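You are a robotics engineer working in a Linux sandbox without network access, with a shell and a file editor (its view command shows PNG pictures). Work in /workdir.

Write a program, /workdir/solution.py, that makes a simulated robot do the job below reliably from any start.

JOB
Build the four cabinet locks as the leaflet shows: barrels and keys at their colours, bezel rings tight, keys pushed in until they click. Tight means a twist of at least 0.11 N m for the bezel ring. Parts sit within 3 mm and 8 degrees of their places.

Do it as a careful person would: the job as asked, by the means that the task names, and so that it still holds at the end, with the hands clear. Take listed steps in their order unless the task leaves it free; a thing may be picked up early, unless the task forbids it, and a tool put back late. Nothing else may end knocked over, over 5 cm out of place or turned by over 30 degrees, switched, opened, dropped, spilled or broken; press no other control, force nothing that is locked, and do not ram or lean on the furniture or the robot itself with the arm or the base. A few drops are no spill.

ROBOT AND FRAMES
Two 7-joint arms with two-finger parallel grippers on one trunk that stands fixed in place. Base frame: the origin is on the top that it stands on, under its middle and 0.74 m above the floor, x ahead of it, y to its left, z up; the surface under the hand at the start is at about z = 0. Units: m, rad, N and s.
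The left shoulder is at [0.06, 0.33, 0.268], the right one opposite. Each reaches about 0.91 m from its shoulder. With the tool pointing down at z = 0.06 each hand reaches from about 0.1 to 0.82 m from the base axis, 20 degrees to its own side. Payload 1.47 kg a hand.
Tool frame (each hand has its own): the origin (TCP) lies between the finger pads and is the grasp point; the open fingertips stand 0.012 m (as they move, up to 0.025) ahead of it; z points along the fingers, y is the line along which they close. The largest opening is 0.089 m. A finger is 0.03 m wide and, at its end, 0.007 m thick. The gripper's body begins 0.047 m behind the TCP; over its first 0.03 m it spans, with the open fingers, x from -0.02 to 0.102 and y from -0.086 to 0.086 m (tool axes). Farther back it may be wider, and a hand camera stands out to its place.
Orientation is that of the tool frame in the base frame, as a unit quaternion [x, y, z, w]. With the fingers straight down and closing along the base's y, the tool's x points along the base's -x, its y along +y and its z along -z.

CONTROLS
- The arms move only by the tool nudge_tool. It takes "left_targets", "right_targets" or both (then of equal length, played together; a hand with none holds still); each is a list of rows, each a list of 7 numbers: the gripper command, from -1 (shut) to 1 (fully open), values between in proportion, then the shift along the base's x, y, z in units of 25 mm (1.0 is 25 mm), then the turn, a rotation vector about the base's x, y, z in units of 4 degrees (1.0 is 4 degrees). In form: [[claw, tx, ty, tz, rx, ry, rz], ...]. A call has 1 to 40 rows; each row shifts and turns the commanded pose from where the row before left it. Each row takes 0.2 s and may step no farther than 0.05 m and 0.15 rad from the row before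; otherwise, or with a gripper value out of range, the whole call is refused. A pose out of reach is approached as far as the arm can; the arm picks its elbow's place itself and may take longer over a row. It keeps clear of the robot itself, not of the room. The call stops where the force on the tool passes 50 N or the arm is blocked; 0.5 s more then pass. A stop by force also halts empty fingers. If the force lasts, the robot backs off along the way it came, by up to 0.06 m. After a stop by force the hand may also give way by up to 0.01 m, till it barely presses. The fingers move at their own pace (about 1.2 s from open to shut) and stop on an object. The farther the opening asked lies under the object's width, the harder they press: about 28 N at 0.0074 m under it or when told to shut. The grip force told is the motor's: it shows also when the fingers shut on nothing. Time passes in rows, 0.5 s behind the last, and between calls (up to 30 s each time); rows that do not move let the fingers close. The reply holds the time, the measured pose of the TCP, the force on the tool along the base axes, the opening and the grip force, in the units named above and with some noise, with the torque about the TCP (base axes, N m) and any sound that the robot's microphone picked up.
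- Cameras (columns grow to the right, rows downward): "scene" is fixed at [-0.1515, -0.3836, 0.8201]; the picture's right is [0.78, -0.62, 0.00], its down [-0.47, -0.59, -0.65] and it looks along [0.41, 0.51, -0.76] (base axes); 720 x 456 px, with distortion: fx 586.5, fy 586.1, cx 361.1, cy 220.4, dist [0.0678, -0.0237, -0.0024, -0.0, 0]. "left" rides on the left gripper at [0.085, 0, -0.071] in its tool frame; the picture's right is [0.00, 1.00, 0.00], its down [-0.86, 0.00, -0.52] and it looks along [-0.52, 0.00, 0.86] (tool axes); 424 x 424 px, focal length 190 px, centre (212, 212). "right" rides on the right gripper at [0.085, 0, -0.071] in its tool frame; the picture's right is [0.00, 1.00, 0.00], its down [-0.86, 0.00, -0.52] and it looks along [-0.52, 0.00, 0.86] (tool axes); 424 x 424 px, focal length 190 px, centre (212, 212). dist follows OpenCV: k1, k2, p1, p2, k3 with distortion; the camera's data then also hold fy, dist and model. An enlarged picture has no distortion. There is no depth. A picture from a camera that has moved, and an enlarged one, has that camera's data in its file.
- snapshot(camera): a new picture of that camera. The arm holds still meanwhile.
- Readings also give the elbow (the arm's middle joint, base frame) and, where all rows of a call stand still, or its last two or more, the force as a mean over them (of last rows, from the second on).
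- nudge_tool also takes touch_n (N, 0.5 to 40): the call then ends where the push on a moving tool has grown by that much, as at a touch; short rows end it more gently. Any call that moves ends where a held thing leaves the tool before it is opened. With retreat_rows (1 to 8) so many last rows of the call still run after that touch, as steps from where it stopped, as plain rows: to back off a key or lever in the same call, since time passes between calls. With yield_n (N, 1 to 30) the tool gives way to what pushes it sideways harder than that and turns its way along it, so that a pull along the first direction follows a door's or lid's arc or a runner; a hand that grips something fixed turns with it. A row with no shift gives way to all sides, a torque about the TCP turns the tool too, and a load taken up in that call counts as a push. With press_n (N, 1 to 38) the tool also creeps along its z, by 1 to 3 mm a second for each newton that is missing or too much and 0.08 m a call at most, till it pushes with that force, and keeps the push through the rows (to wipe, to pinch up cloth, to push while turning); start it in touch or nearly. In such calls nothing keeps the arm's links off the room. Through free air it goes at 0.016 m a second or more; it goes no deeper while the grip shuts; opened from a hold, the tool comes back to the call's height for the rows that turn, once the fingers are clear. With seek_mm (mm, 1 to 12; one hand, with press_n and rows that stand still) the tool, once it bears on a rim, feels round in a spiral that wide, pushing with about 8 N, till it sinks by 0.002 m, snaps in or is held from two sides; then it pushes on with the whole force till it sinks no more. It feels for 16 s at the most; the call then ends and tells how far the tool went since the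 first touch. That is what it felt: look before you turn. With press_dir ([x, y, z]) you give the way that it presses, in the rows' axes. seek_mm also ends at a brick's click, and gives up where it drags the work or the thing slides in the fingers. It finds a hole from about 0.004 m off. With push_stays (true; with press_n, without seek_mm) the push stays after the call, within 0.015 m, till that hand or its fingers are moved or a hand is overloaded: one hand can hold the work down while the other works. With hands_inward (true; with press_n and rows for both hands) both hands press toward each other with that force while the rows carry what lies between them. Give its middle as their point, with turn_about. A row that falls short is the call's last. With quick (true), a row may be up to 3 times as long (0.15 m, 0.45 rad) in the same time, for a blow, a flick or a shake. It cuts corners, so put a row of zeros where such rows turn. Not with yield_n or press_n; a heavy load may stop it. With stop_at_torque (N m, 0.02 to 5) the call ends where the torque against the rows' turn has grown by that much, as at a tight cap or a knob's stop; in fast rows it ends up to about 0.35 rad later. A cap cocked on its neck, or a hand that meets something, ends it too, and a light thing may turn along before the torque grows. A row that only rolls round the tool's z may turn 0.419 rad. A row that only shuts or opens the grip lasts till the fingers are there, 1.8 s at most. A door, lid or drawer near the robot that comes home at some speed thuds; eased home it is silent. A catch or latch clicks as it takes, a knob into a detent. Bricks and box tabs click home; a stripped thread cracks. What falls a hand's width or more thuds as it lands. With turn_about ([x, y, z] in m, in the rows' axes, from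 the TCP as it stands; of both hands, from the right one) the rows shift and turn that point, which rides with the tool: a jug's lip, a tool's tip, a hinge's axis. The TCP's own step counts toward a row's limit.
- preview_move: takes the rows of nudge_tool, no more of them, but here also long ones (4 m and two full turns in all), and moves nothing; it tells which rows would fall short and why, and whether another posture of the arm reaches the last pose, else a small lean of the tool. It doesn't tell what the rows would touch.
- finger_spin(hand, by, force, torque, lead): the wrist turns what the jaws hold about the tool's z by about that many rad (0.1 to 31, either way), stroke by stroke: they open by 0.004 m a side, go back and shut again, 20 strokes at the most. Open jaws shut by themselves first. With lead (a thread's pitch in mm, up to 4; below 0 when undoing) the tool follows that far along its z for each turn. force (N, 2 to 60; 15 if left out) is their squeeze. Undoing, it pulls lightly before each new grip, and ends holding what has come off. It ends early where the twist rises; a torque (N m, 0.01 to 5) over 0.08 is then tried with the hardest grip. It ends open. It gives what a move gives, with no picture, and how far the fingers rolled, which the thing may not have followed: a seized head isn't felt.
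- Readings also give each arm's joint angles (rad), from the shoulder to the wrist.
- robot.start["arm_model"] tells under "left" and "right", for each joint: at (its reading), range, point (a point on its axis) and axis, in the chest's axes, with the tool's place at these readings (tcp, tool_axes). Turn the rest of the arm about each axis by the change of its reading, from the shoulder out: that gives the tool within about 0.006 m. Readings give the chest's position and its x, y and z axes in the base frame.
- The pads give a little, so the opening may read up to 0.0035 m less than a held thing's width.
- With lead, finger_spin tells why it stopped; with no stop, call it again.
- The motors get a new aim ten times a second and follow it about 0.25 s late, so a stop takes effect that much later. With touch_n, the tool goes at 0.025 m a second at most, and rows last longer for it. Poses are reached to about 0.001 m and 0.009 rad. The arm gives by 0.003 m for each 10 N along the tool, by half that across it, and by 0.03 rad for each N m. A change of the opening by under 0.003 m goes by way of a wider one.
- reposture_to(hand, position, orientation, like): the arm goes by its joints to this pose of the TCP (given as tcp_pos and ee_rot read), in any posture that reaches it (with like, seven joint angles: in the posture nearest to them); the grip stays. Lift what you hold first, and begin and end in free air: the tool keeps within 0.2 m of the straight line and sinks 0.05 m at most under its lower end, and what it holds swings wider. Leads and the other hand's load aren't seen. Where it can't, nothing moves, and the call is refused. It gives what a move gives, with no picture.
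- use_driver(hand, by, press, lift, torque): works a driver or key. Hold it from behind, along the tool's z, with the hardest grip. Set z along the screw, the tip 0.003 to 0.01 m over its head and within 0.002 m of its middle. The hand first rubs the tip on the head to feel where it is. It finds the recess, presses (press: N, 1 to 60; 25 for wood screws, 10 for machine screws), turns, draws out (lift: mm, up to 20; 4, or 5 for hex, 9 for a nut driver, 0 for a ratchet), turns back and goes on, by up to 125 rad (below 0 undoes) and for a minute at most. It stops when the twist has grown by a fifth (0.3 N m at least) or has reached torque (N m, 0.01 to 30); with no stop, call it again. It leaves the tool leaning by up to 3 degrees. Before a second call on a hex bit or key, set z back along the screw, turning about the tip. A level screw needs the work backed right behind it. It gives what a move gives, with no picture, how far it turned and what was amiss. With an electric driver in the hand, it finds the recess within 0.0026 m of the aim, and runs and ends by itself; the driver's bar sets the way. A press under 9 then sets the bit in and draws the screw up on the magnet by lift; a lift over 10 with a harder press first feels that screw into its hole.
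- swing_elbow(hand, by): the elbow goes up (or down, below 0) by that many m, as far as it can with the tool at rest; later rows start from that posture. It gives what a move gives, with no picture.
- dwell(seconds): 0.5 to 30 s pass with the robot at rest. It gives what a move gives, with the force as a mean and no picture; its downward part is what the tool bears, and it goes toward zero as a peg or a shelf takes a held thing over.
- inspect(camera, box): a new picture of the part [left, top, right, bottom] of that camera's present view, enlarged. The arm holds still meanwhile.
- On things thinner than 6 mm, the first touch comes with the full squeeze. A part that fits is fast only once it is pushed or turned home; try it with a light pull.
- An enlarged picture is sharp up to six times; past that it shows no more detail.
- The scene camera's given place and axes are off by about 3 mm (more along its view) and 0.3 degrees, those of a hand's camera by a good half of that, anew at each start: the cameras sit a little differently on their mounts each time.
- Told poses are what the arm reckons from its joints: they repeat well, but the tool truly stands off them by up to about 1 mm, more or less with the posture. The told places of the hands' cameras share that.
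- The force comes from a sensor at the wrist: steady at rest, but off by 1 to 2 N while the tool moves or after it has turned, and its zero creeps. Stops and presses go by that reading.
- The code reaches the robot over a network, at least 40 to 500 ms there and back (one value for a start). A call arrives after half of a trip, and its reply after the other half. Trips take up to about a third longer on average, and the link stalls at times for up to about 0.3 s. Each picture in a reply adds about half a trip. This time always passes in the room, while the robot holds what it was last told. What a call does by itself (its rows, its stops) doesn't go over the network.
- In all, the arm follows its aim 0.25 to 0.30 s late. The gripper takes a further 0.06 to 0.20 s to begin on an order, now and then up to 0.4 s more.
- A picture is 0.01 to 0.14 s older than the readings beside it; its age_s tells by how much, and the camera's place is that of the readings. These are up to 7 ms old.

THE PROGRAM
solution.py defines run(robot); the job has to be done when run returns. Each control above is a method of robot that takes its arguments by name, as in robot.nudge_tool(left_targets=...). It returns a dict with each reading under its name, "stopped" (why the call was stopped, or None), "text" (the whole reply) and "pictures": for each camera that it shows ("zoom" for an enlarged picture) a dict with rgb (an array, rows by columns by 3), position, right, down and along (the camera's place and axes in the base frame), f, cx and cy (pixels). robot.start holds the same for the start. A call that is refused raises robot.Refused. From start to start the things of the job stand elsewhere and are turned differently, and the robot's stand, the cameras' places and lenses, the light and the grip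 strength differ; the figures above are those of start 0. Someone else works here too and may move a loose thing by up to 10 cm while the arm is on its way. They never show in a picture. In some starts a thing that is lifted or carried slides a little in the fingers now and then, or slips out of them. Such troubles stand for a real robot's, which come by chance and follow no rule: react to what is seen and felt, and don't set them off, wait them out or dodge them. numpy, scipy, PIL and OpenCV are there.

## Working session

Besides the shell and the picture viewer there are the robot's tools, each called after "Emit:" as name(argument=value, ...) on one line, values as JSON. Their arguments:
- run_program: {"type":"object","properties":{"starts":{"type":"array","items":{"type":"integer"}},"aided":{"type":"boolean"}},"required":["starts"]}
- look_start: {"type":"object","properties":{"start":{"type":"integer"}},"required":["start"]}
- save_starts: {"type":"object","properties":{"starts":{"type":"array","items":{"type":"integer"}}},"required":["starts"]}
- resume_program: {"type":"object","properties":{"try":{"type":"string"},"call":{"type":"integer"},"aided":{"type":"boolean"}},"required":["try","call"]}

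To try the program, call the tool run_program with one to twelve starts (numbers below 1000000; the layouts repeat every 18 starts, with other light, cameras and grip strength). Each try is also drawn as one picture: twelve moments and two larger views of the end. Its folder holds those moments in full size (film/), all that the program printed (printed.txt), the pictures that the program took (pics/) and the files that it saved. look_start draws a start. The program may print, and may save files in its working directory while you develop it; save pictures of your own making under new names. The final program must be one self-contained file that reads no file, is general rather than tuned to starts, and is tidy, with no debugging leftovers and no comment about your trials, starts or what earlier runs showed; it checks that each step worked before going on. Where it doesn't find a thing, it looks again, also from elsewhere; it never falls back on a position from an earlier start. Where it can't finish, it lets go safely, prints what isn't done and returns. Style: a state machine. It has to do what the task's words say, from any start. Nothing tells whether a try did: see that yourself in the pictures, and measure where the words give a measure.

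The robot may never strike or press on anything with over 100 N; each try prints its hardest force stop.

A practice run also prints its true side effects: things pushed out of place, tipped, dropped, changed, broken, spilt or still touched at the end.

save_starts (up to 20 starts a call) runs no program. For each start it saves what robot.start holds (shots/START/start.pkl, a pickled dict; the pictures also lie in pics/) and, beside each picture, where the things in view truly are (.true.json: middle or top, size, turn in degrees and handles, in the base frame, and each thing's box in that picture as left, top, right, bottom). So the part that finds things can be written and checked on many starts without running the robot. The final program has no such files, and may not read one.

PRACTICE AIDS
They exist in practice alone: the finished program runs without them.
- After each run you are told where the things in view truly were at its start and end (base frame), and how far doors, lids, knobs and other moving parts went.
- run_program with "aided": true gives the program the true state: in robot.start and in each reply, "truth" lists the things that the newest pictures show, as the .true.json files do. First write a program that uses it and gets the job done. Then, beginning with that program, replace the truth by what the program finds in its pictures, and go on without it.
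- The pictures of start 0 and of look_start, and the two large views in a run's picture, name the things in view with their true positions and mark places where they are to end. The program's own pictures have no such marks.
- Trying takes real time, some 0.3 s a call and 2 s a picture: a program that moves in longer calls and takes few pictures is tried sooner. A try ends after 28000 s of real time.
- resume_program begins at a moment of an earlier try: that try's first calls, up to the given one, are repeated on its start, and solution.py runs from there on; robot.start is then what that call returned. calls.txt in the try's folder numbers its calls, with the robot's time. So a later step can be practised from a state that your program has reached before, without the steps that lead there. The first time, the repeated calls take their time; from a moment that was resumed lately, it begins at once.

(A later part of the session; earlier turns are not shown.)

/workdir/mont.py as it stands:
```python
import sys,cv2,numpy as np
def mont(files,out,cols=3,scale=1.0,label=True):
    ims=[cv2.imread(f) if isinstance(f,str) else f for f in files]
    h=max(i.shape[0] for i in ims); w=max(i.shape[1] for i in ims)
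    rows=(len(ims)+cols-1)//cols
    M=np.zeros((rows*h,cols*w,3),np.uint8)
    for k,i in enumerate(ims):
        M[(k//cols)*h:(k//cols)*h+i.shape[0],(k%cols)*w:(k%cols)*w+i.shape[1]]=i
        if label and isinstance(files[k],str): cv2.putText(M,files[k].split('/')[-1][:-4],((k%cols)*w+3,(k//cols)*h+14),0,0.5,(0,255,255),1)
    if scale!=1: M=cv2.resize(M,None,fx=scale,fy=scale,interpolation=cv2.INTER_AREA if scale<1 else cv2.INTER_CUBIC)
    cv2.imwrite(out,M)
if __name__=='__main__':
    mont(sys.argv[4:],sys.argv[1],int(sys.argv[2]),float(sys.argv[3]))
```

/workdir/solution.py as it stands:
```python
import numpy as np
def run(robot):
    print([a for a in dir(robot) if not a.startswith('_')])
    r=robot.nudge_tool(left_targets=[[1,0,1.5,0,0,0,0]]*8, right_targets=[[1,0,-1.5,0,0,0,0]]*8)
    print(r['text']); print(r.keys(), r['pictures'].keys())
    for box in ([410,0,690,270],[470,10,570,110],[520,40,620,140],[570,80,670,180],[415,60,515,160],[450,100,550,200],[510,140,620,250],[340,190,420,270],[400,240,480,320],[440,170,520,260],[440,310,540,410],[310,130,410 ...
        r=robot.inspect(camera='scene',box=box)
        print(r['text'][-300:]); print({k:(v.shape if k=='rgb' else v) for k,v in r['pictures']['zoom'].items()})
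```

View /workdir/pics/a.png

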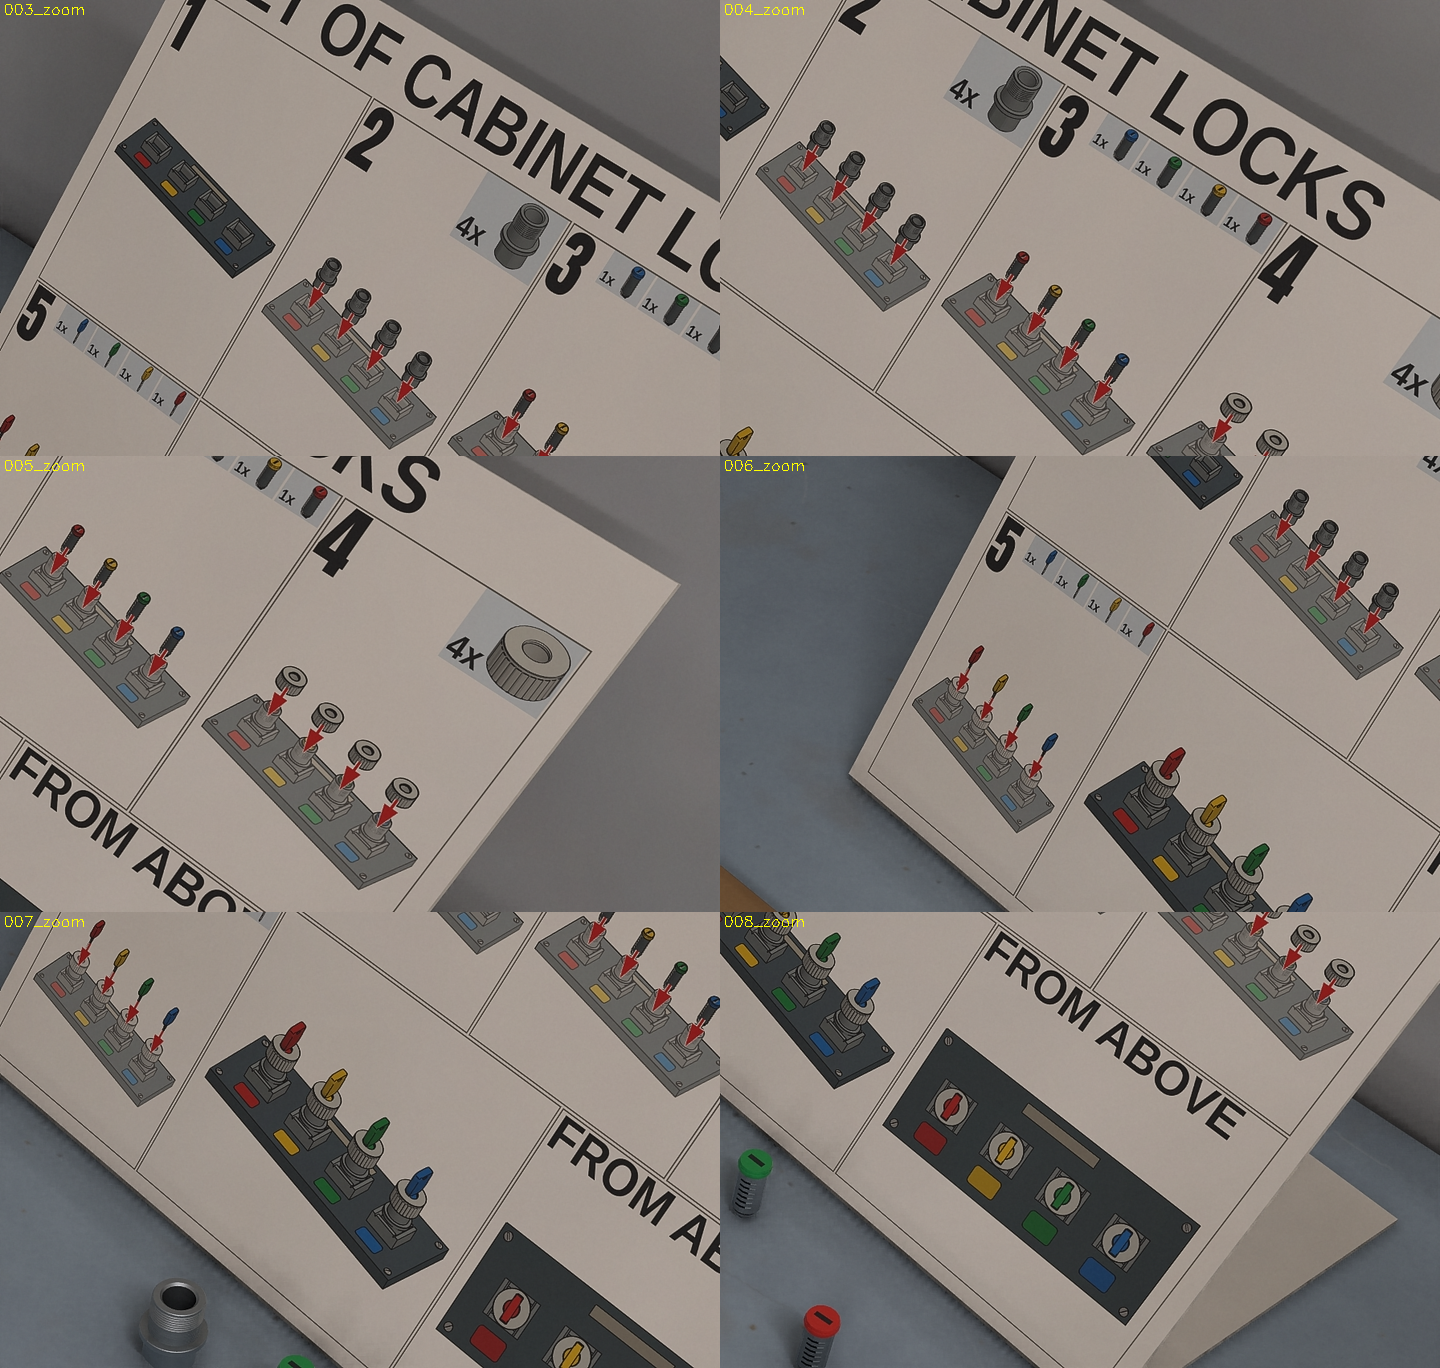

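View /workdir/pics/b.png

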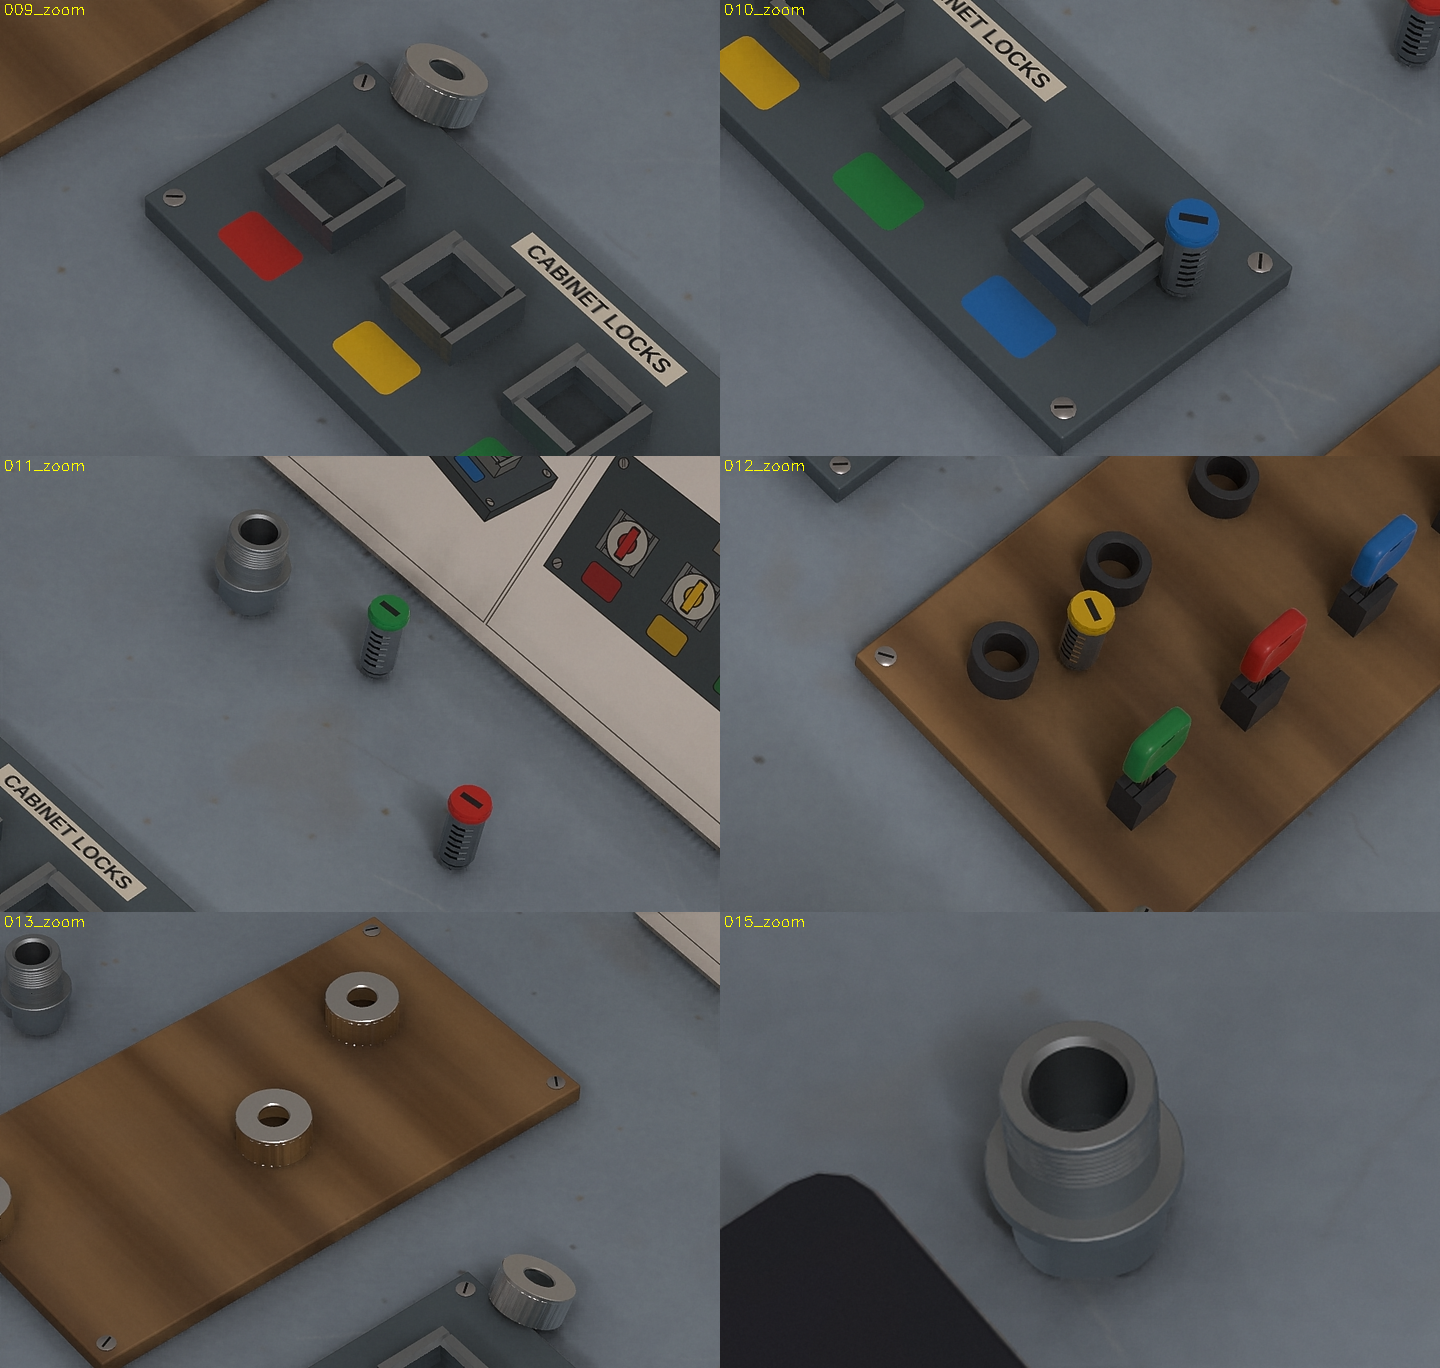

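View /workdir/runs/003_start0/film.png

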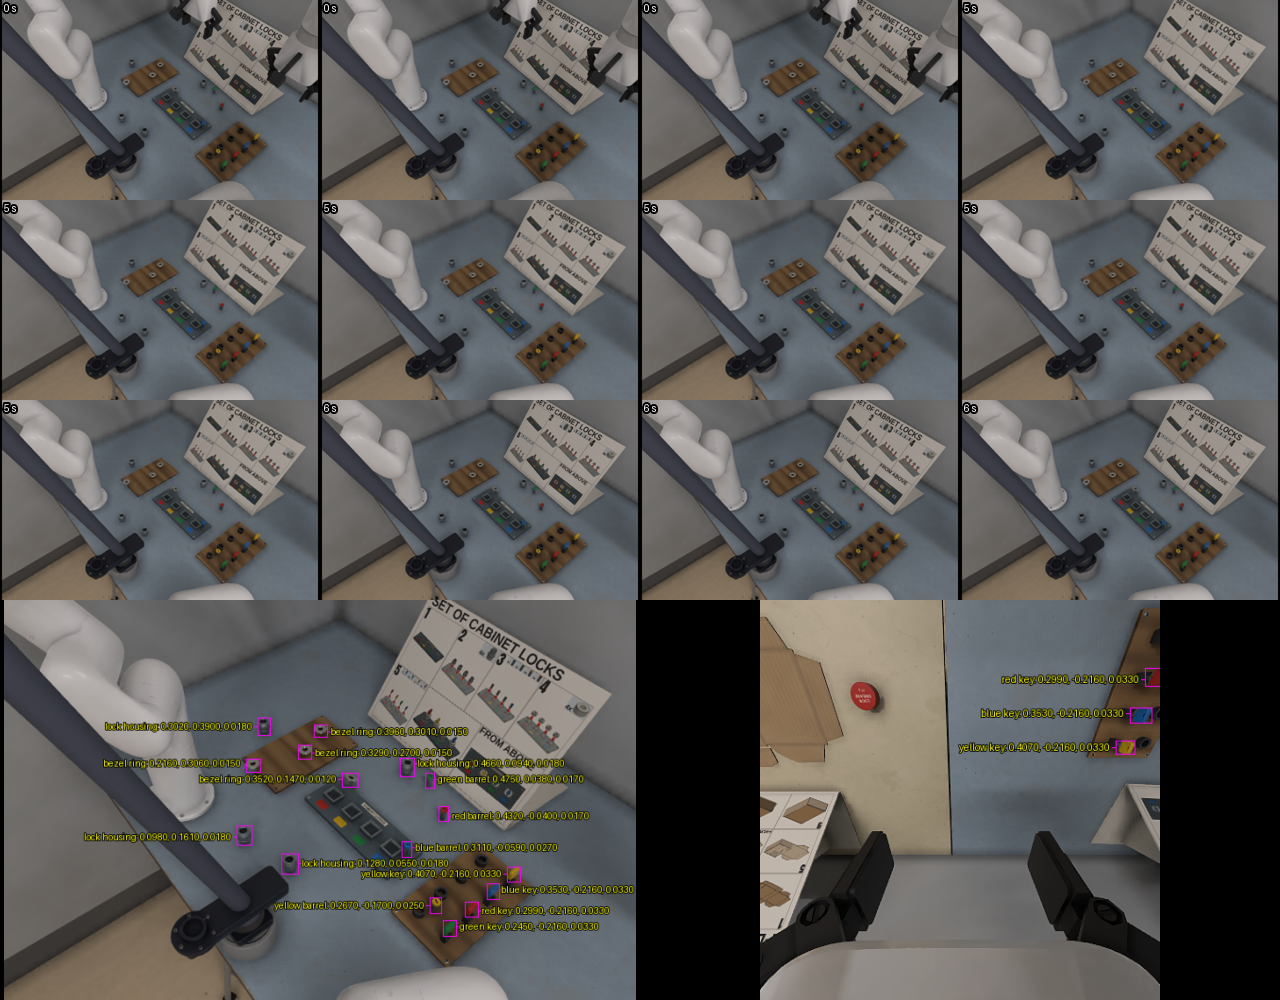

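```bash
mkdir -p /workdir/dev; cd /workdir; cat > dev/base0.py <<'E'
import numpy as np, cv2, json, pickle
from scipy.spatial.transform import Rotation as Rot
np.set_printoptions(precision=4,suppress=True,linewidth=200)
DOWN=np.diag([-1.,1,-1])
def Rz(d): return Rot.from_euler('z',d,degrees=True).as_matrix()
def Ry(d): return Rot.from_euler('y',d,degrees=True).as_matrix()
def ori(yaw,pitch=0): return Rz(yaw)@Ry(-pitch)@DOWN
class Bot:
    def __init__(s,robot):
        s.robot=robot; s.r=robot.start; s.g={h:min(1,s.r[h+'_grip_width']/0.0445-1) for h in('left','right')}
        for h in s.g:
            if s.r[h+'_grip_force']>5: s.g[h]=-1
    def pose(s,h): return np.array(s.r[h+'_tcp_pos']),Rot.from_quat(s.r[h+'_ee_rot']).as_matrix()
    def call(s,name,h,**k):
        r=getattr(s.robot,name)(**k)
        if h+'_tcp_pos' in r: s.r=r
        s.show(h,name,r); return r
    def show(s,h,name,r):
        extra=[l for l in r['text'].split('\n') if not l.startswith(('left_','right_','chest','time_s','left joints','right joints'))]
        if h+'_tcp_pos' in r:
            R=Rot.from_quat(r[h+'_ee_rot']).as_matrix()@DOWN
            print(r['time_s'],name,h,r[h+'_tcp_pos'],Rot.from_matrix(R).as_euler('ZYX',degrees=True).round(2),'F',r[h+'_contact_force'],'T',r[h+'_torque'],'w',r[h+'_grip_width'],r[h+'_grip_force'],r['stopped'],extra)
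        else: print(name,extra)
    def move(s,h,p=None,R=None,g=None,step=0.04,hold=0,d=None,**k):
        p0,R0=s.pose(h)
        if g is not None: s.g[h]=g
        dp=np.zeros(3) if p is None else np.array(p)-p0
        if d is not None: dp=np.array(d,float)
        rv=np.zeros(3) if R is None else Rot.from_matrix(R@R0.T).as_rotvec()
        n=int(max(1,np.ceil(np.linalg.norm(dp)/step),np.ceil(np.linalg.norm(rv)/0.14)))
        rows=[[s.g[h],*(dp/n/0.025),*(np.degrees(rv)/n/4)]]*n+[[s.g[h],0,0,0,0,0,0]]*hold
        rows=[[float(v) for v in r] for r in rows]
        for i in range(0,len(rows),40):
            r=s.call('nudge_tool',h,**{h+'_targets':rows[i:i+40]},**k)
            if r['stopped']: break
        return r
    def cam(s,h):
        p,R=s.pose(h)
        return p+R@[0.085,0,-0.071], R@np.array([[0,1,0],[-0.8549,0,-0.5189],[-0.5189,0,0.8549]]).T
    def zoom(s,h,P,size=0.05):
        c,A=s.cam(h); q=A.T@(np.array(P)-c); u=212+190.2*q[:2]/q[2]; w=max(35,190.2*size/2/q[2])
        u=np.clip(u,w,424-w)
        return s.robot.inspect(camera=h,box=[int(u[0]-w),int(u[1]-w),int(u[0]+w),int(u[1]+w)])
    def view(s,h,P,yaw,pitch,elev,dist,size=0.05):
        R=ori(yaw,pitch); v=Rz(yaw)@[-np.cos(np.radians(elev)),0,np.sin(np.radians(elev))]
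        s.move(h,np.array(P)+v*dist-R@[0.085,0,-0.071],R,hold=1)
        return s.zoom(h,P,size)
def W(w): return w/0.0445-1
E
cat dev/base0.py - > solution.py <<'E'
def run(robot):
    b=Bot(robot)
    print(robot.start['truth'])
    b.move('right',[0.35,-0.4,0.3])
    H=[0.357,0.109,0.02]
    b.move('left',[0.35,0.1,0.2])
    r=b.view('left',H,0,0,90,0.14); print(r.keys()); print(r['text'])
    robot.snapshot(camera='left')
    b.view('left',H,0,0,55,0.17)
    b.view('left',H,-90,0,55,0.17)
    b.view('left',H,-90,40,30,0.22)
    b.view('left',H,-45,40,30,0.22)
    b.view('left',H,0,40,35,0.22)
    b.move('left',[0.35,0.1,0.15],ori(0))
    L=[0.328,0.002,0.013]
    b.view('left',L,0,0,90,0.15,0.06)
    b.view('left',L,0,0,55,0.18,0.06)
    b.view('left',L,-90,0,55,0.18,0.06)
    b.view('left',L,-90,30,35,0.24,0.06)
    for N in ([0.25,0.118,0.02],[0.25,0.062,0.02]):
        b.view('left',N,0,0,90,0.14,0.06)
        b.view('left',N,0,0,55,0.17,0.06)
        b.view('left',N,-90,0,55,0.17,0.06)
    b.move('left',[0.3,0.35,0.3],ori(0))
    b.move('right',[0.35,-0.1,0.2])
    b.view('right',L,90,0,55,0.18,0.06)
    b.view('right',L,90,30,35,0.24,0.06)
    b.view('right',L,150,0,55,0.18,0.06)
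    B=[0.336,-0.085,0.02]
    b.view('right',B,90,0,90,0.14,0.04)
    b.view('right',B,74,30,35,0.24,0.04)
    b.view('right',B,-16,30,35,0.24,0.04)
    K=[0.357,-0.216,0.035]
    b.view('right',K,0,0,90,0.14,0.04)
    b.view('right',K,0,0,55,0.17,0.06)
    b.view('right',K,90,30,35,0.22,0.06)
E
```

```text
(no output)
```

Emit:
run_program(starts=[2], aided=true)

```text
start 2: the program ran to its end; ended at 70 s after 56 calls; force stops 0; side effects: pressed on wallx+ with the arm or base; picture: runs/004_start2/film.png
truly, at the start (base frame, m): lock housing middle [0.357, 0.109, 0.018], turned -5.0 degrees; red barrel middle [0.336, -0.085, 0.017], turned 74.0 degrees; lock housing middle [0.153, 0.163, 0.018], turned 21.0 degrees; yellow barrel middle [0.21, -0.124, 0.025], turned 106.0 degrees; lock housing middle [0.328, 0.002, 0.013], turned 90.0 degrees; green barrel middle [0.384, -0.078, 0.017], turned -57.0 degrees; lock housing middle [0.127, -0.01, 0.018], turned 48.0 degrees; blue barrel middle [0.249, -0.157, 0.025], turned -90.0 degrees; bezel ring middle [0.065, 0.134, 0.007], turned 144.0 degrees; red key middle [0.249, -0.216, 0.033], turned -90.0 degrees; bezel ring middle [0.329, 0.248, 0.015], turned -40.0 degrees; yellow key middle [0.357, -0.216, 0.033], turned -90.0 degrees; bezel ring middle [0.272, 0.384, 0.007], turned 122.0 degrees; green key middle [0.195, -0.216, 0.033], turned -90.0 degrees; bezel ring middle [0.388, 0.306, 0.015], turned 160.0 degrees; blue key middle [0.303, -0.216, 0.033], turned -90.0 degrees
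truly, at the end (base frame, m): lock housing middle [0.357, 0.109, 0.018], turned -5.0 degrees; red barrel middle [0.336, -0.085, 0.017], turned 74.0 degrees; lock housing middle [0.153, 0.163, 0.018], turned 21.0 degrees; yellow barrel middle [0.21, -0.124, 0.025], turned 106.0 degrees; lock housing middle [0.328, 0.002, 0.013], turned 90.0 degrees; green barrel middle [0.384, -0.078, 0.017], turned -57.0 degrees; lock housing middle [0.127, -0.01, 0.018], turned 48.0 degrees; blue barrel middle [0.249, -0.157, 0.025], turned -90.0 degrees; bezel ring middle [0.065, 0.134, 0.007], turned 144.0 degrees; red key middle [0.249, -0.216, 0.033], turned -90.0 degrees; bezel ring middle [0.329, 0.248, 0.015], turned -40.0 degrees; yellow key middle [0.357, -0.216, 0.033], turned -90.0 degrees; bezel ring middle [0.272, 0.384, 0.007], turned 122.0 degrees; green key middle [0.195, -0.216, 0.033], turned -90.0 degrees; bezel ring middle [0.388, 0.306, 0.015], turned 160.0 degrees; blue key middle [0.303, -0.216, 0.033], turned -90.0 degrees
ardest press of base, trunk or arm so far: 162 N', 'stops so far: 3']
54.2 nudge_tool right [0.328, -0.0171, 0.0888] [90.08  0.   -0.16] F [-0.8, 0.6, 0.0] T [-0.08, -0.12, 0.0] w 0.0889 0.0 None ['hardest press of base, trunk or arm so far: 162 N', 'stops so far: 3']
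55.7 nudge_tool right [0.3286, -0.0522, 0.1113] [ 89.89 -15.77   0.18] F [-0.5, 0.6, 0.2] T [-0.06, -0.07, 0.0] w 0.0889 0.0 None ['right hand out of reach, approached as far as the arm can: row 3 (row 3: joint 7 at its end (1 is at the shoulder); short by 0.019 m and 0.122 rad)', 'hardest press of base, trunk or arm so far: 162 N', 'stops so far: 3']
56.8 nudge_tool right [0.3273, -0.0512, 0.1118] [ 90.   -15.44  -0.  ] F [-0.9, 0.3, -0.3] T [-0.03, -0.12, -0.02] w 0.0889 0.1 None ['right hand out of reach, approached as far as the arm can: row 1 (row 1: joint 2, 7 at its end (1 is at the shoulder); short by 0.006 m and 0.122 rad)', 'hardest press of base, trunk or arm so far: 162 N', 'stops so far: 3']
58.2 nudge_tool right [0.3366, 0.0001, 0.0888] [90.16  0.24 -0.08] F [-0.7, 0.2, 0.0] T [-0.02, -0.1, 0.01] w 0.0889 0.1 None ['hardest press of base, trunk or arm so far: 162 N', 'stops so far: 3']
60.0 nudge_tool right [0.3155, -0.1335, 0.1292] [ 77.08 -23.79  -0.52] F [-1.0, 0.3, 0.0] T [-0.04, -0.12, -0.05] w 0.0889 0.1 None ['right hand out of reach, approached as far as the arm can: row 5 (row 5: joint 2, 7 at its end (1 is at the shoulder); short by 0.037 m and 0.122 rad)', 'hardest press of base, trunk or arm so far: 162 N', 'stops so far: 3']
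63.3 nudge_tool right [0.2524, -0.0605, 0.1397] [-15.87 -30.08   0.1 ] F [0.2, -0.1, -0.6] T [0.02, -0.03, 0.01] w 0.0889 0.0 None ['hardest press of base, trunk or arm so far: 162 N', 'stops so far: 3']
65.9 nudge_tool right [0.4412, -0.2163, 0.1032] [-0.23  0.11 -0.23] F [0.0, 0.3, -0.3] T [-0.04, 0.02, 0.01] w 0.0889 0.0 None ['hardest press of base, trunk or arm so far: 162 N', 'stops so far: 3']
67.5 nudge_tool right [0.3457, -0.216, 0.1034] [ 0.11  0.   -0.23] F [0.2, -0.3, -0.6] T [0.05, 0.03, 0.0] w 0.0889 0.1 None ['hardest press of base, trunk or arm so far: 162 N', 'stops so far: 3']
69.9 nudge_tool right [0.3525, -0.2581, 0.1285] [ 54.19 -18.92   6.42] F [-0.7, 0.2, 0.0] T [-0.01, -0.1, -0.03] w 0.0889 0.0 None ['right hand out of reach, approached as far as the arm can: row 8 (row 8: joint 2, 7 at its end (1 is at the shoulder); short by 0.005 m and 0.07 rad)', 'hardest press of base, trunk or arm so far: 162 N', 'stops so far: 3']
```

```bash
cd /workdir; d=$(ls -d runs/* | tail -1); cat $d/printed.txt; ls $d/pics; f=($d/pics/*zoom*.png); python3 mont.py pics/a.png 4 1 ${f[@]:0:12};  python3 mont.py pics/b.png 4 1 ${f[@]:12:13}
```

```text
[{'name': 'lock housing', 'centre': [0.357, 0.109, 0.018], 'size': [0.028, 0.028, 0.035], 'yaw': -5.0, 'tilt': 0, 'foot_top_z': [0.0, 0.035]}, {'name': 'red barrel', 'centre': [0.336, -0.085, 0.017], 'size': [0.014, 0.015, 0.034], 'yaw': 74.0, 'tilt': 0, 'foot_top_z': [0.0, 0.034]}, {'name': 'lock housing', 'centre': [0.153, 0.163, 0.018], 'size': [0.028, 0.028, 0.035], 'yaw': 21.0, 'tilt': 0, 'foot_top_z': [0.0, 0.035]}, {'name': 'yellow barrel', 'centre': [0.21, -0.124, 0.025], 'size': [0.014, 0.015, 0.034], 'yaw': 106.0, 'tilt': 0, 'foot_top_z': [0.008, 0.042]}, {'name': 'lock housing', 'centre': [0.328, 0.002, 0.013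], 'size': [0.028, 0.028, 0.035], 'yaw': 90.0, 'tilt': 100, 'foot_top_z': [-0.007, 0.033]}, {'name': 'green barrel', 'centre': [0.384, -0.078, 0.017], 'size': [0.014, 0.015, 0.034], 'yaw': -57.0, 'tilt': 0, 'foot_top_z': [0.0, 0.034]}, {'name': 'lock housing', 'centre': [0.127, -0.01, 0.018], 'size': [0.028, 0.028, 0.035], 'yaw': 48.0, 'tilt': 0, 'foot_top_z': [0.0, 0.035]}, {'name': 'blue barrel', 'centre': [0.249, -0.157, 0.025], 'size': [0.014, 0.015, 0.034], 'yaw': -90.0, 'tilt': 0, 'foot_top_z': [0.008, 0.042]}, {'name': 'bezel ring', 'centre': [0.065, 0.134, 0.007], 'size': [0.029, 0.029, 0.013], 'yaw': 144.0, 'tilt': 0, 'foot_top_z': [0.0, 0.013]}, {'name': 'red key', 'centre': [0.249, -0.216, 0.033], 'size': [0.006, 0.024, 0.051], 'yaw': -90.0, 'tilt': 1, 'foot_top_z': [0.008, 0.059]}, {'name': 'bezel ring', 'centre': [0.329, 0.248, 0.015], 'size': [0.029, 0.029, 0.013], 'yaw': -40.0, 'tilt': 0, 'foot_top_z': [0.008, 0.021]}, {'name': 'yellow key', 'centre': [0.357, -0.216, 0.033], 'size': [0.006, 0.024, 0.051], 'yaw': -90.0, 'tilt': 1, 'foot_top_z': [0.008, 0.059]}, {'name': 'bezel ring', 'centre': [0.272, 0.384, 0.007], 'size': [0.029, 0.029, 0.013], 'yaw': 122.0, 'tilt': 0, 'foot_top_z': [0.0, 0.013]}, {'name': 'green key', 'centre': [0.195, -0.216, 0.033], 'size': [0.006, 0.024, 0.051], 'yaw': -90.0, 'tilt': 1, 'foot_top_z': [0.008, 0.059]}, {'name': 'bezel ring', 'centre': [0.388, 0.306, 0.015], 'size': [0.029, 0.029, 0.013], 'yaw': 160.0, 'tilt': 0, 'foot_top_z': [0.008, 0.021]}, {'name': 'blue key', 'centre': [0.303, -0.216, 0.033], 'size': [0.006, 0.024, 0.051], 'yaw': -90.0, 'tilt': 1, 'foot_top_z': [0.008, 0.059]}]
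2.8 nudge_tool right [0.3502, -0.3993, 0.3004] [0.23 0.   0.  ] F [0.0, 0.3, -0.2] T [-0.04, 0.0, 0.01] w 0.0889 0.1 None []
4.5 nudge_tool left [0.3492, 0.1001, 0.1997] [0.   0.11 0.23] F [0.0, -0.1, 0.0] T [0.01, 0.01, 0.0] w 0.0889 0.1 None []
6.1 nudge_tool left [0.443, 0.1092, 0.0895] [ 0.    0.   -0.11] F [0.4, -0.2, 0.1] T [0.01, 0.05, 0.0] w 0.0889 0.2 None []
dict_keys(['stopped', 'text', '5.30 times; it has an f, cx and cy of its own', 'truth', 'pictures'])
5.30 times; it has an f, cx and cy of its own
7.8 nudge_tool left [0.3438, 0.1092, 0.0879] [ 0.   -0.11 -0.34] F [-0.1, -0.1, 0.3] T [0.01, -0.01, 0.01] w 0.0889 0.0 None []
11.4 nudge_tool left [0.3568, 0.1202, 0.0875] [-86.19  -0.25   0.23] F [0.5, 0.9, 1.2] T [-0.15, 0.08, 0.0] w 0.0889 0.0 None ['left hand out of reach, approached as far as the arm can: row 12 (row 12: joint 7 at its end (1 is at the shoulder); short by 0.001 m and 0.07 rad)']
12.5 nudge_tool left [0.3557, 0.1209, 0.0893] [-86.11  -0.89   0.05] F [0.4, 1.0, 1.5] T [-0.15, 0.08, 0.0] w 0.0889 0.1 None ['left hand out of reach, approached as far as the arm can: row 1 (row 1: joint 2, 7 at its end (1 is at the shoulder); short by 0.015 m and 0.122 rad)']
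15.2 nudge_tool left [0.3317, 0.1349, 0.1069] [-70.36 -16.73   3.65] F [0.7, 1.3, 1.4] T [-0.15, 0.15, -0.05] w 0.0889 0.1 stopped in row 5 (left hand): the arm was blocked (upper arm on something outside); the commanded pose is now the measured one ['the left upper arm leant on something, up to 163 N', 'hardest press of base, trunk or arm so far: 162 N', 'stops so far: 1', 'stopped in row 5 (left hand): the arm was blocked (upper arm on something outside); the commanded pose is now the measured one']
17.3 nudge_tool left [0.3259, 0.1298, 0.1116] [-64.13 -19.13   4.42] F [0.5, 1.5, 1.2] T [-0.17, 0.11, -0.05] w 0.0889 0.0 stopped in row 3 (left hand): the arm was blocked (upper arm on something outside); the commanded pose is now the measured one ['the left upper arm leant on something, up to 50 N', 'hardest press of base, trunk or arm so far: 162 N', 'stops so far: 2', 'stopped in row 3 (left hand): the arm was blocked (upper arm on something outside); the commanded pose is now the measured one']
19.9 nudge_tool left [0.35, 0.0994, 0.1506] [ 0.11 -0.11  0.11] F [0.2, 0.0, -0.5] T [-0.01, 0.03, 0.01] w 0.0889 0.1 None ['hardest press of base, trunk or arm so far: 162 N', 'stops so far: 2']
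21.5 nudge_tool left [0.4134, 0.0024, 0.0922] [-0.12  0.23 -0.34] F [-0.1, -0.3, -0.4] T [0.03, -0.01, 0.0] w 0.0889 0.0 None ['hardest press of base, trunk or arm so far: 162 N', 'stops so far: 2']
23.1 nudge_tool left [0.3093, 0.003, 0.0897] [ 0.   -0.11  0.  ] F [-0.1, -0.2, -0.3] T [0.02, -0.02, 0.01] w 0.0889 0.1 None ['hardest press of base, trunk or arm so far: 162 N', 'stops so far: 2']
26.5 nudge_tool left [0.3293, 0.0195, 0.0893] [-90.16   0.16   0.16] F [0.4, 0.6, 1.0] T [-0.1, 0.07, 0.0] w 0.0889 0.0 None ['hardest press of base, trunk or arm so far: 162 N', 'stops so far: 2']
27.9 nudge_tool left [0.3272, 0.0559, 0.1127] [-89.46 -15.93   0.25] F [0.9, 1.1, 1.2] T [-0.12, 0.13, -0.03] w 0.0889 0.0 None ['left hand out of reach, approached as far as the arm can: row 3 (row 3: joint 2, 7 at its end (1 is at the shoulder); short by 0.018 m and 0.122 rad)', 'hardest press of base, trunk or arm so far: 162 N', 'stops so far: 2']
31.3 nudge_tool left [0.3355, 0.1182, 0.0886] [-0.    0.34 -0.34] F [-0.4, -0.4, 0.0] T [0.04, -0.06, 0.0] w 0.0889 0.1 None ['hardest press of base, trunk or arm so far: 162 N', 'stops so far: 2']
32.9 nudge_tool left [0.2373, 0.1183, 0.0881] [ 0.   -0.11  0.  ] F [0.2, 0.0, 0.1] T [-0.02, 0.03, 0.0] w 0.0889 0.0 None ['hardest press of base, trunk or arm so far: 162 N', 'stops so far: 2']
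36.3 nudge_tool left [0.251, 0.1299, 0.0881] [-90.   0.   0.] F [0.7, 0.7, 0.9] T [-0.12, 0.11, 0.0] w 0.0889 0.0 None ['hardest press of base, trunk or arm so far: 162 N', 'stops so far: 2']
39.7 nudge_tool left [0.3344, 0.0613, 0.089] [-0.23  0.34  0.23] F [-0.1, 0.0, -0.1] T [-0.01, -0.01, 0.0] w 0.0889 0.1 None ['hardest press of base, trunk or arm so far: 162 N', 'stops so far: 2']
41.3 nudge_tool left [0.2378, 0.0618, 0.0889] [-0.23 -0.34  0.12] F [0.1, -0.3, -0.3] T [0.05, 0.01, 0.0] w 0.0889 0.1 None ['hardest press of base, trunk or arm so far: 162 N', 'stops so far: 2']
44.6 nudge_tool left [0.2494, 0.0751, 0.0877] [-89.51  -0.16  -0.16] F [0.3, 0.9, 1.3] T [-0.15, 0.06, 0.0] w 0.0889 0.0 None ['hardest press of base, trunk or arm so far: 162 N', 'stops so far: 2']
47.9 nudge_tool left [0.2718, 0.1978, 0.1829] [-49.8   -0.35  -0.47] F [0.0, 0.2, 0.3] T [-0.03, 0.02, 0.01] w 0.0889 0.1 stopped in row 7 (left hand): the arm was blocked (upper arm on something outside); the commanded pose is now the measured one ['the left upper arm leant on something, up to 102 N', 'hardest press of base, trunk or arm so far: 162 N', 'stops so far: 3', 'stopped in row 7 (left hand): the arm was blocked (upper arm on something outside); the commanded pose is now the measured one']
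51.0 nudge_tool right [0.3496, -0.1007, 0.1994] [0.11 0.   0.  ] F [0.1, 0.0, -0.1] T [0.01, 0.02, 0.01] w 0.0889 0.1 None ['hardest press of base, trunk or arm so far: 162 N', 'stops so far: 3']
54.2 nudge_tool right [0.328, -0.0171, 0.0888] [90.08  0.   -0.16] F [-0.8, 0.6, 0.0] T [-0.08, -0.12, 0.0] w 0.0889 0.0 None ['hardest press of base, trunk or arm so far: 162 N', 'stops so far: 3']
55.7 nudge_tool right [0.3286, -0.0522, 0.1113] [ 89.89 -15.77   0.18] F [-0.5, 0.6, 0.2] T [-0.06, -0.07, 0.0] w 0.0889 0.0 None ['right hand out of reach, approached as far as the arm can: row 3 (row 3: joint 7 at its end (1 is at the shoulder); short by 0.019 m and 0.122 rad)', 'hardest press of base, trunk or arm so far: 162 N', 'stops so far: 3']
56.8 nudge_tool right [0.3273, -0.0512, 0.1118] [ 90.   -15.44  -0.  ] F [-0.9, 0.3, -0.3] T [-0.03, -0.12, -0.02] w 0.0889 0.1 None ['right hand out of reach, approached as far as the arm can: row 1 (row 1: joint 2, 7 at its end (1 is at the shoulder); short by 0.006 m and 0.122 rad)', 'hardest press of base, trunk or arm so far: 162 N', 'stops so far: 3']
58.2 nudge_tool right [0.3366, 0.0001, 0.0888] [90.16  0.24 -0.08] F [-0.7, 0.2, 0.0] T [-0.02, -0.1, 0.01] w 0.0889 0.1 None ['hardest press of base, trunk or arm so far: 162 N', 'stops so far: 3']
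60.0 nudge_tool right [0.3155, -0.1335, 0.1292] [ 77.08 -23.79  -0.52] F [-1.0, 0.3, 0.0] T [-0.04, -0.12, -0.05] w 0.0889 0.1 None ['right hand out of reach, approached as far as the arm can: row 5 (row 5: joint 2, 7 at its end (1 is at the shoulder); short by 0.037 m and 0.122 rad)', 'hardest press of base, trunk or arm so far: 162 N', 'stops so far: 3']
63.3 nudge_tool right [0.2524, -0.0605, 0.1397] [-15.87 -30.08   0.1 ] F [0.2, -0.1, -0.6] T [0.02, -0.03, 0.01] w 0.0889 0.0 None ['hardest press of base, trunk or arm so far: 162 N', 'stops so far: 3']
65.9 nudge_tool right [0.4412, -0.2163, 0.1032] [-0.23  0.11 -0.23] F [0.0, 0.3, -0.3] T [-0.04, 0.02, 0.01] w 0.0889 0.0 None ['hardest press of base, trunk or arm so far: 162 N', 'stops so far: 3']
67.5 nudge_tool right [0.3457, -0.216, 0.1034] [ 0.11  0.   -0.23] F [0.2, -0.3, -0.6] T [0.05, 0.03, 0.0] w 0.0889 0.1 None ['hardest press of base, trunk or arm so far: 162 N', 'stops so far: 3']
69.9 nudge_tool right [0.3525, -0.2581, 0.1285] [ 54.19 -18.92   6.42] F [-0.7, 0.2, 0.0] T [-0.01, -0.1, -0.03] w 0.0889 0.0 None ['right hand out of reach, approached as far as the arm can: row 8 (row 8: joint 2, 7 at its end (1 is at the shoulder); short by 0.005 m and 0.07 rad)', 'hardest press of base, trunk or arm so far: 162 N', 'stops so far: 3']
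000_left.json
000_left.png
000_right.json
000_right.png
000_scene.json
000_scene.png
005_zoom.json
005_zoom.png
006_left.json
006_left.png
008_zoom.json
008_zoom.png
011_zoom.json
011_zoom.png
013_zoom.json
013_zoom.png
015_zoom.json
015_zoom.png
018_zoom.json
018_zoom.png
021_zoom.json
021_zoom.png
024_zoom.json
024_zoom.png
026_zoom.json
026_zoom.png
028_zoom.json
028_zoom.png
031_zoom.json
031_zoom.png
033_zoom.json
033_zoom.png
035_zoom.json
035_zoom.png
038_zoom.json
038_zoom.png
040_zoom.json
040_zoom.png
043_zoom.json
043_zoom.png
048_zoom.json
048_zoom.png
050_zoom.json
050_zoom.png
053_zoom.json
053_zoom.png
055_zoom.json
055_zoom.png
057_zoom.json
057_zoom.png
060_zoom.json
060_zoom.png
062_zoom.json
062_zoom.png
064_zoom.json
064_zoom.png
067_zoom.json
067_zoom.png
```

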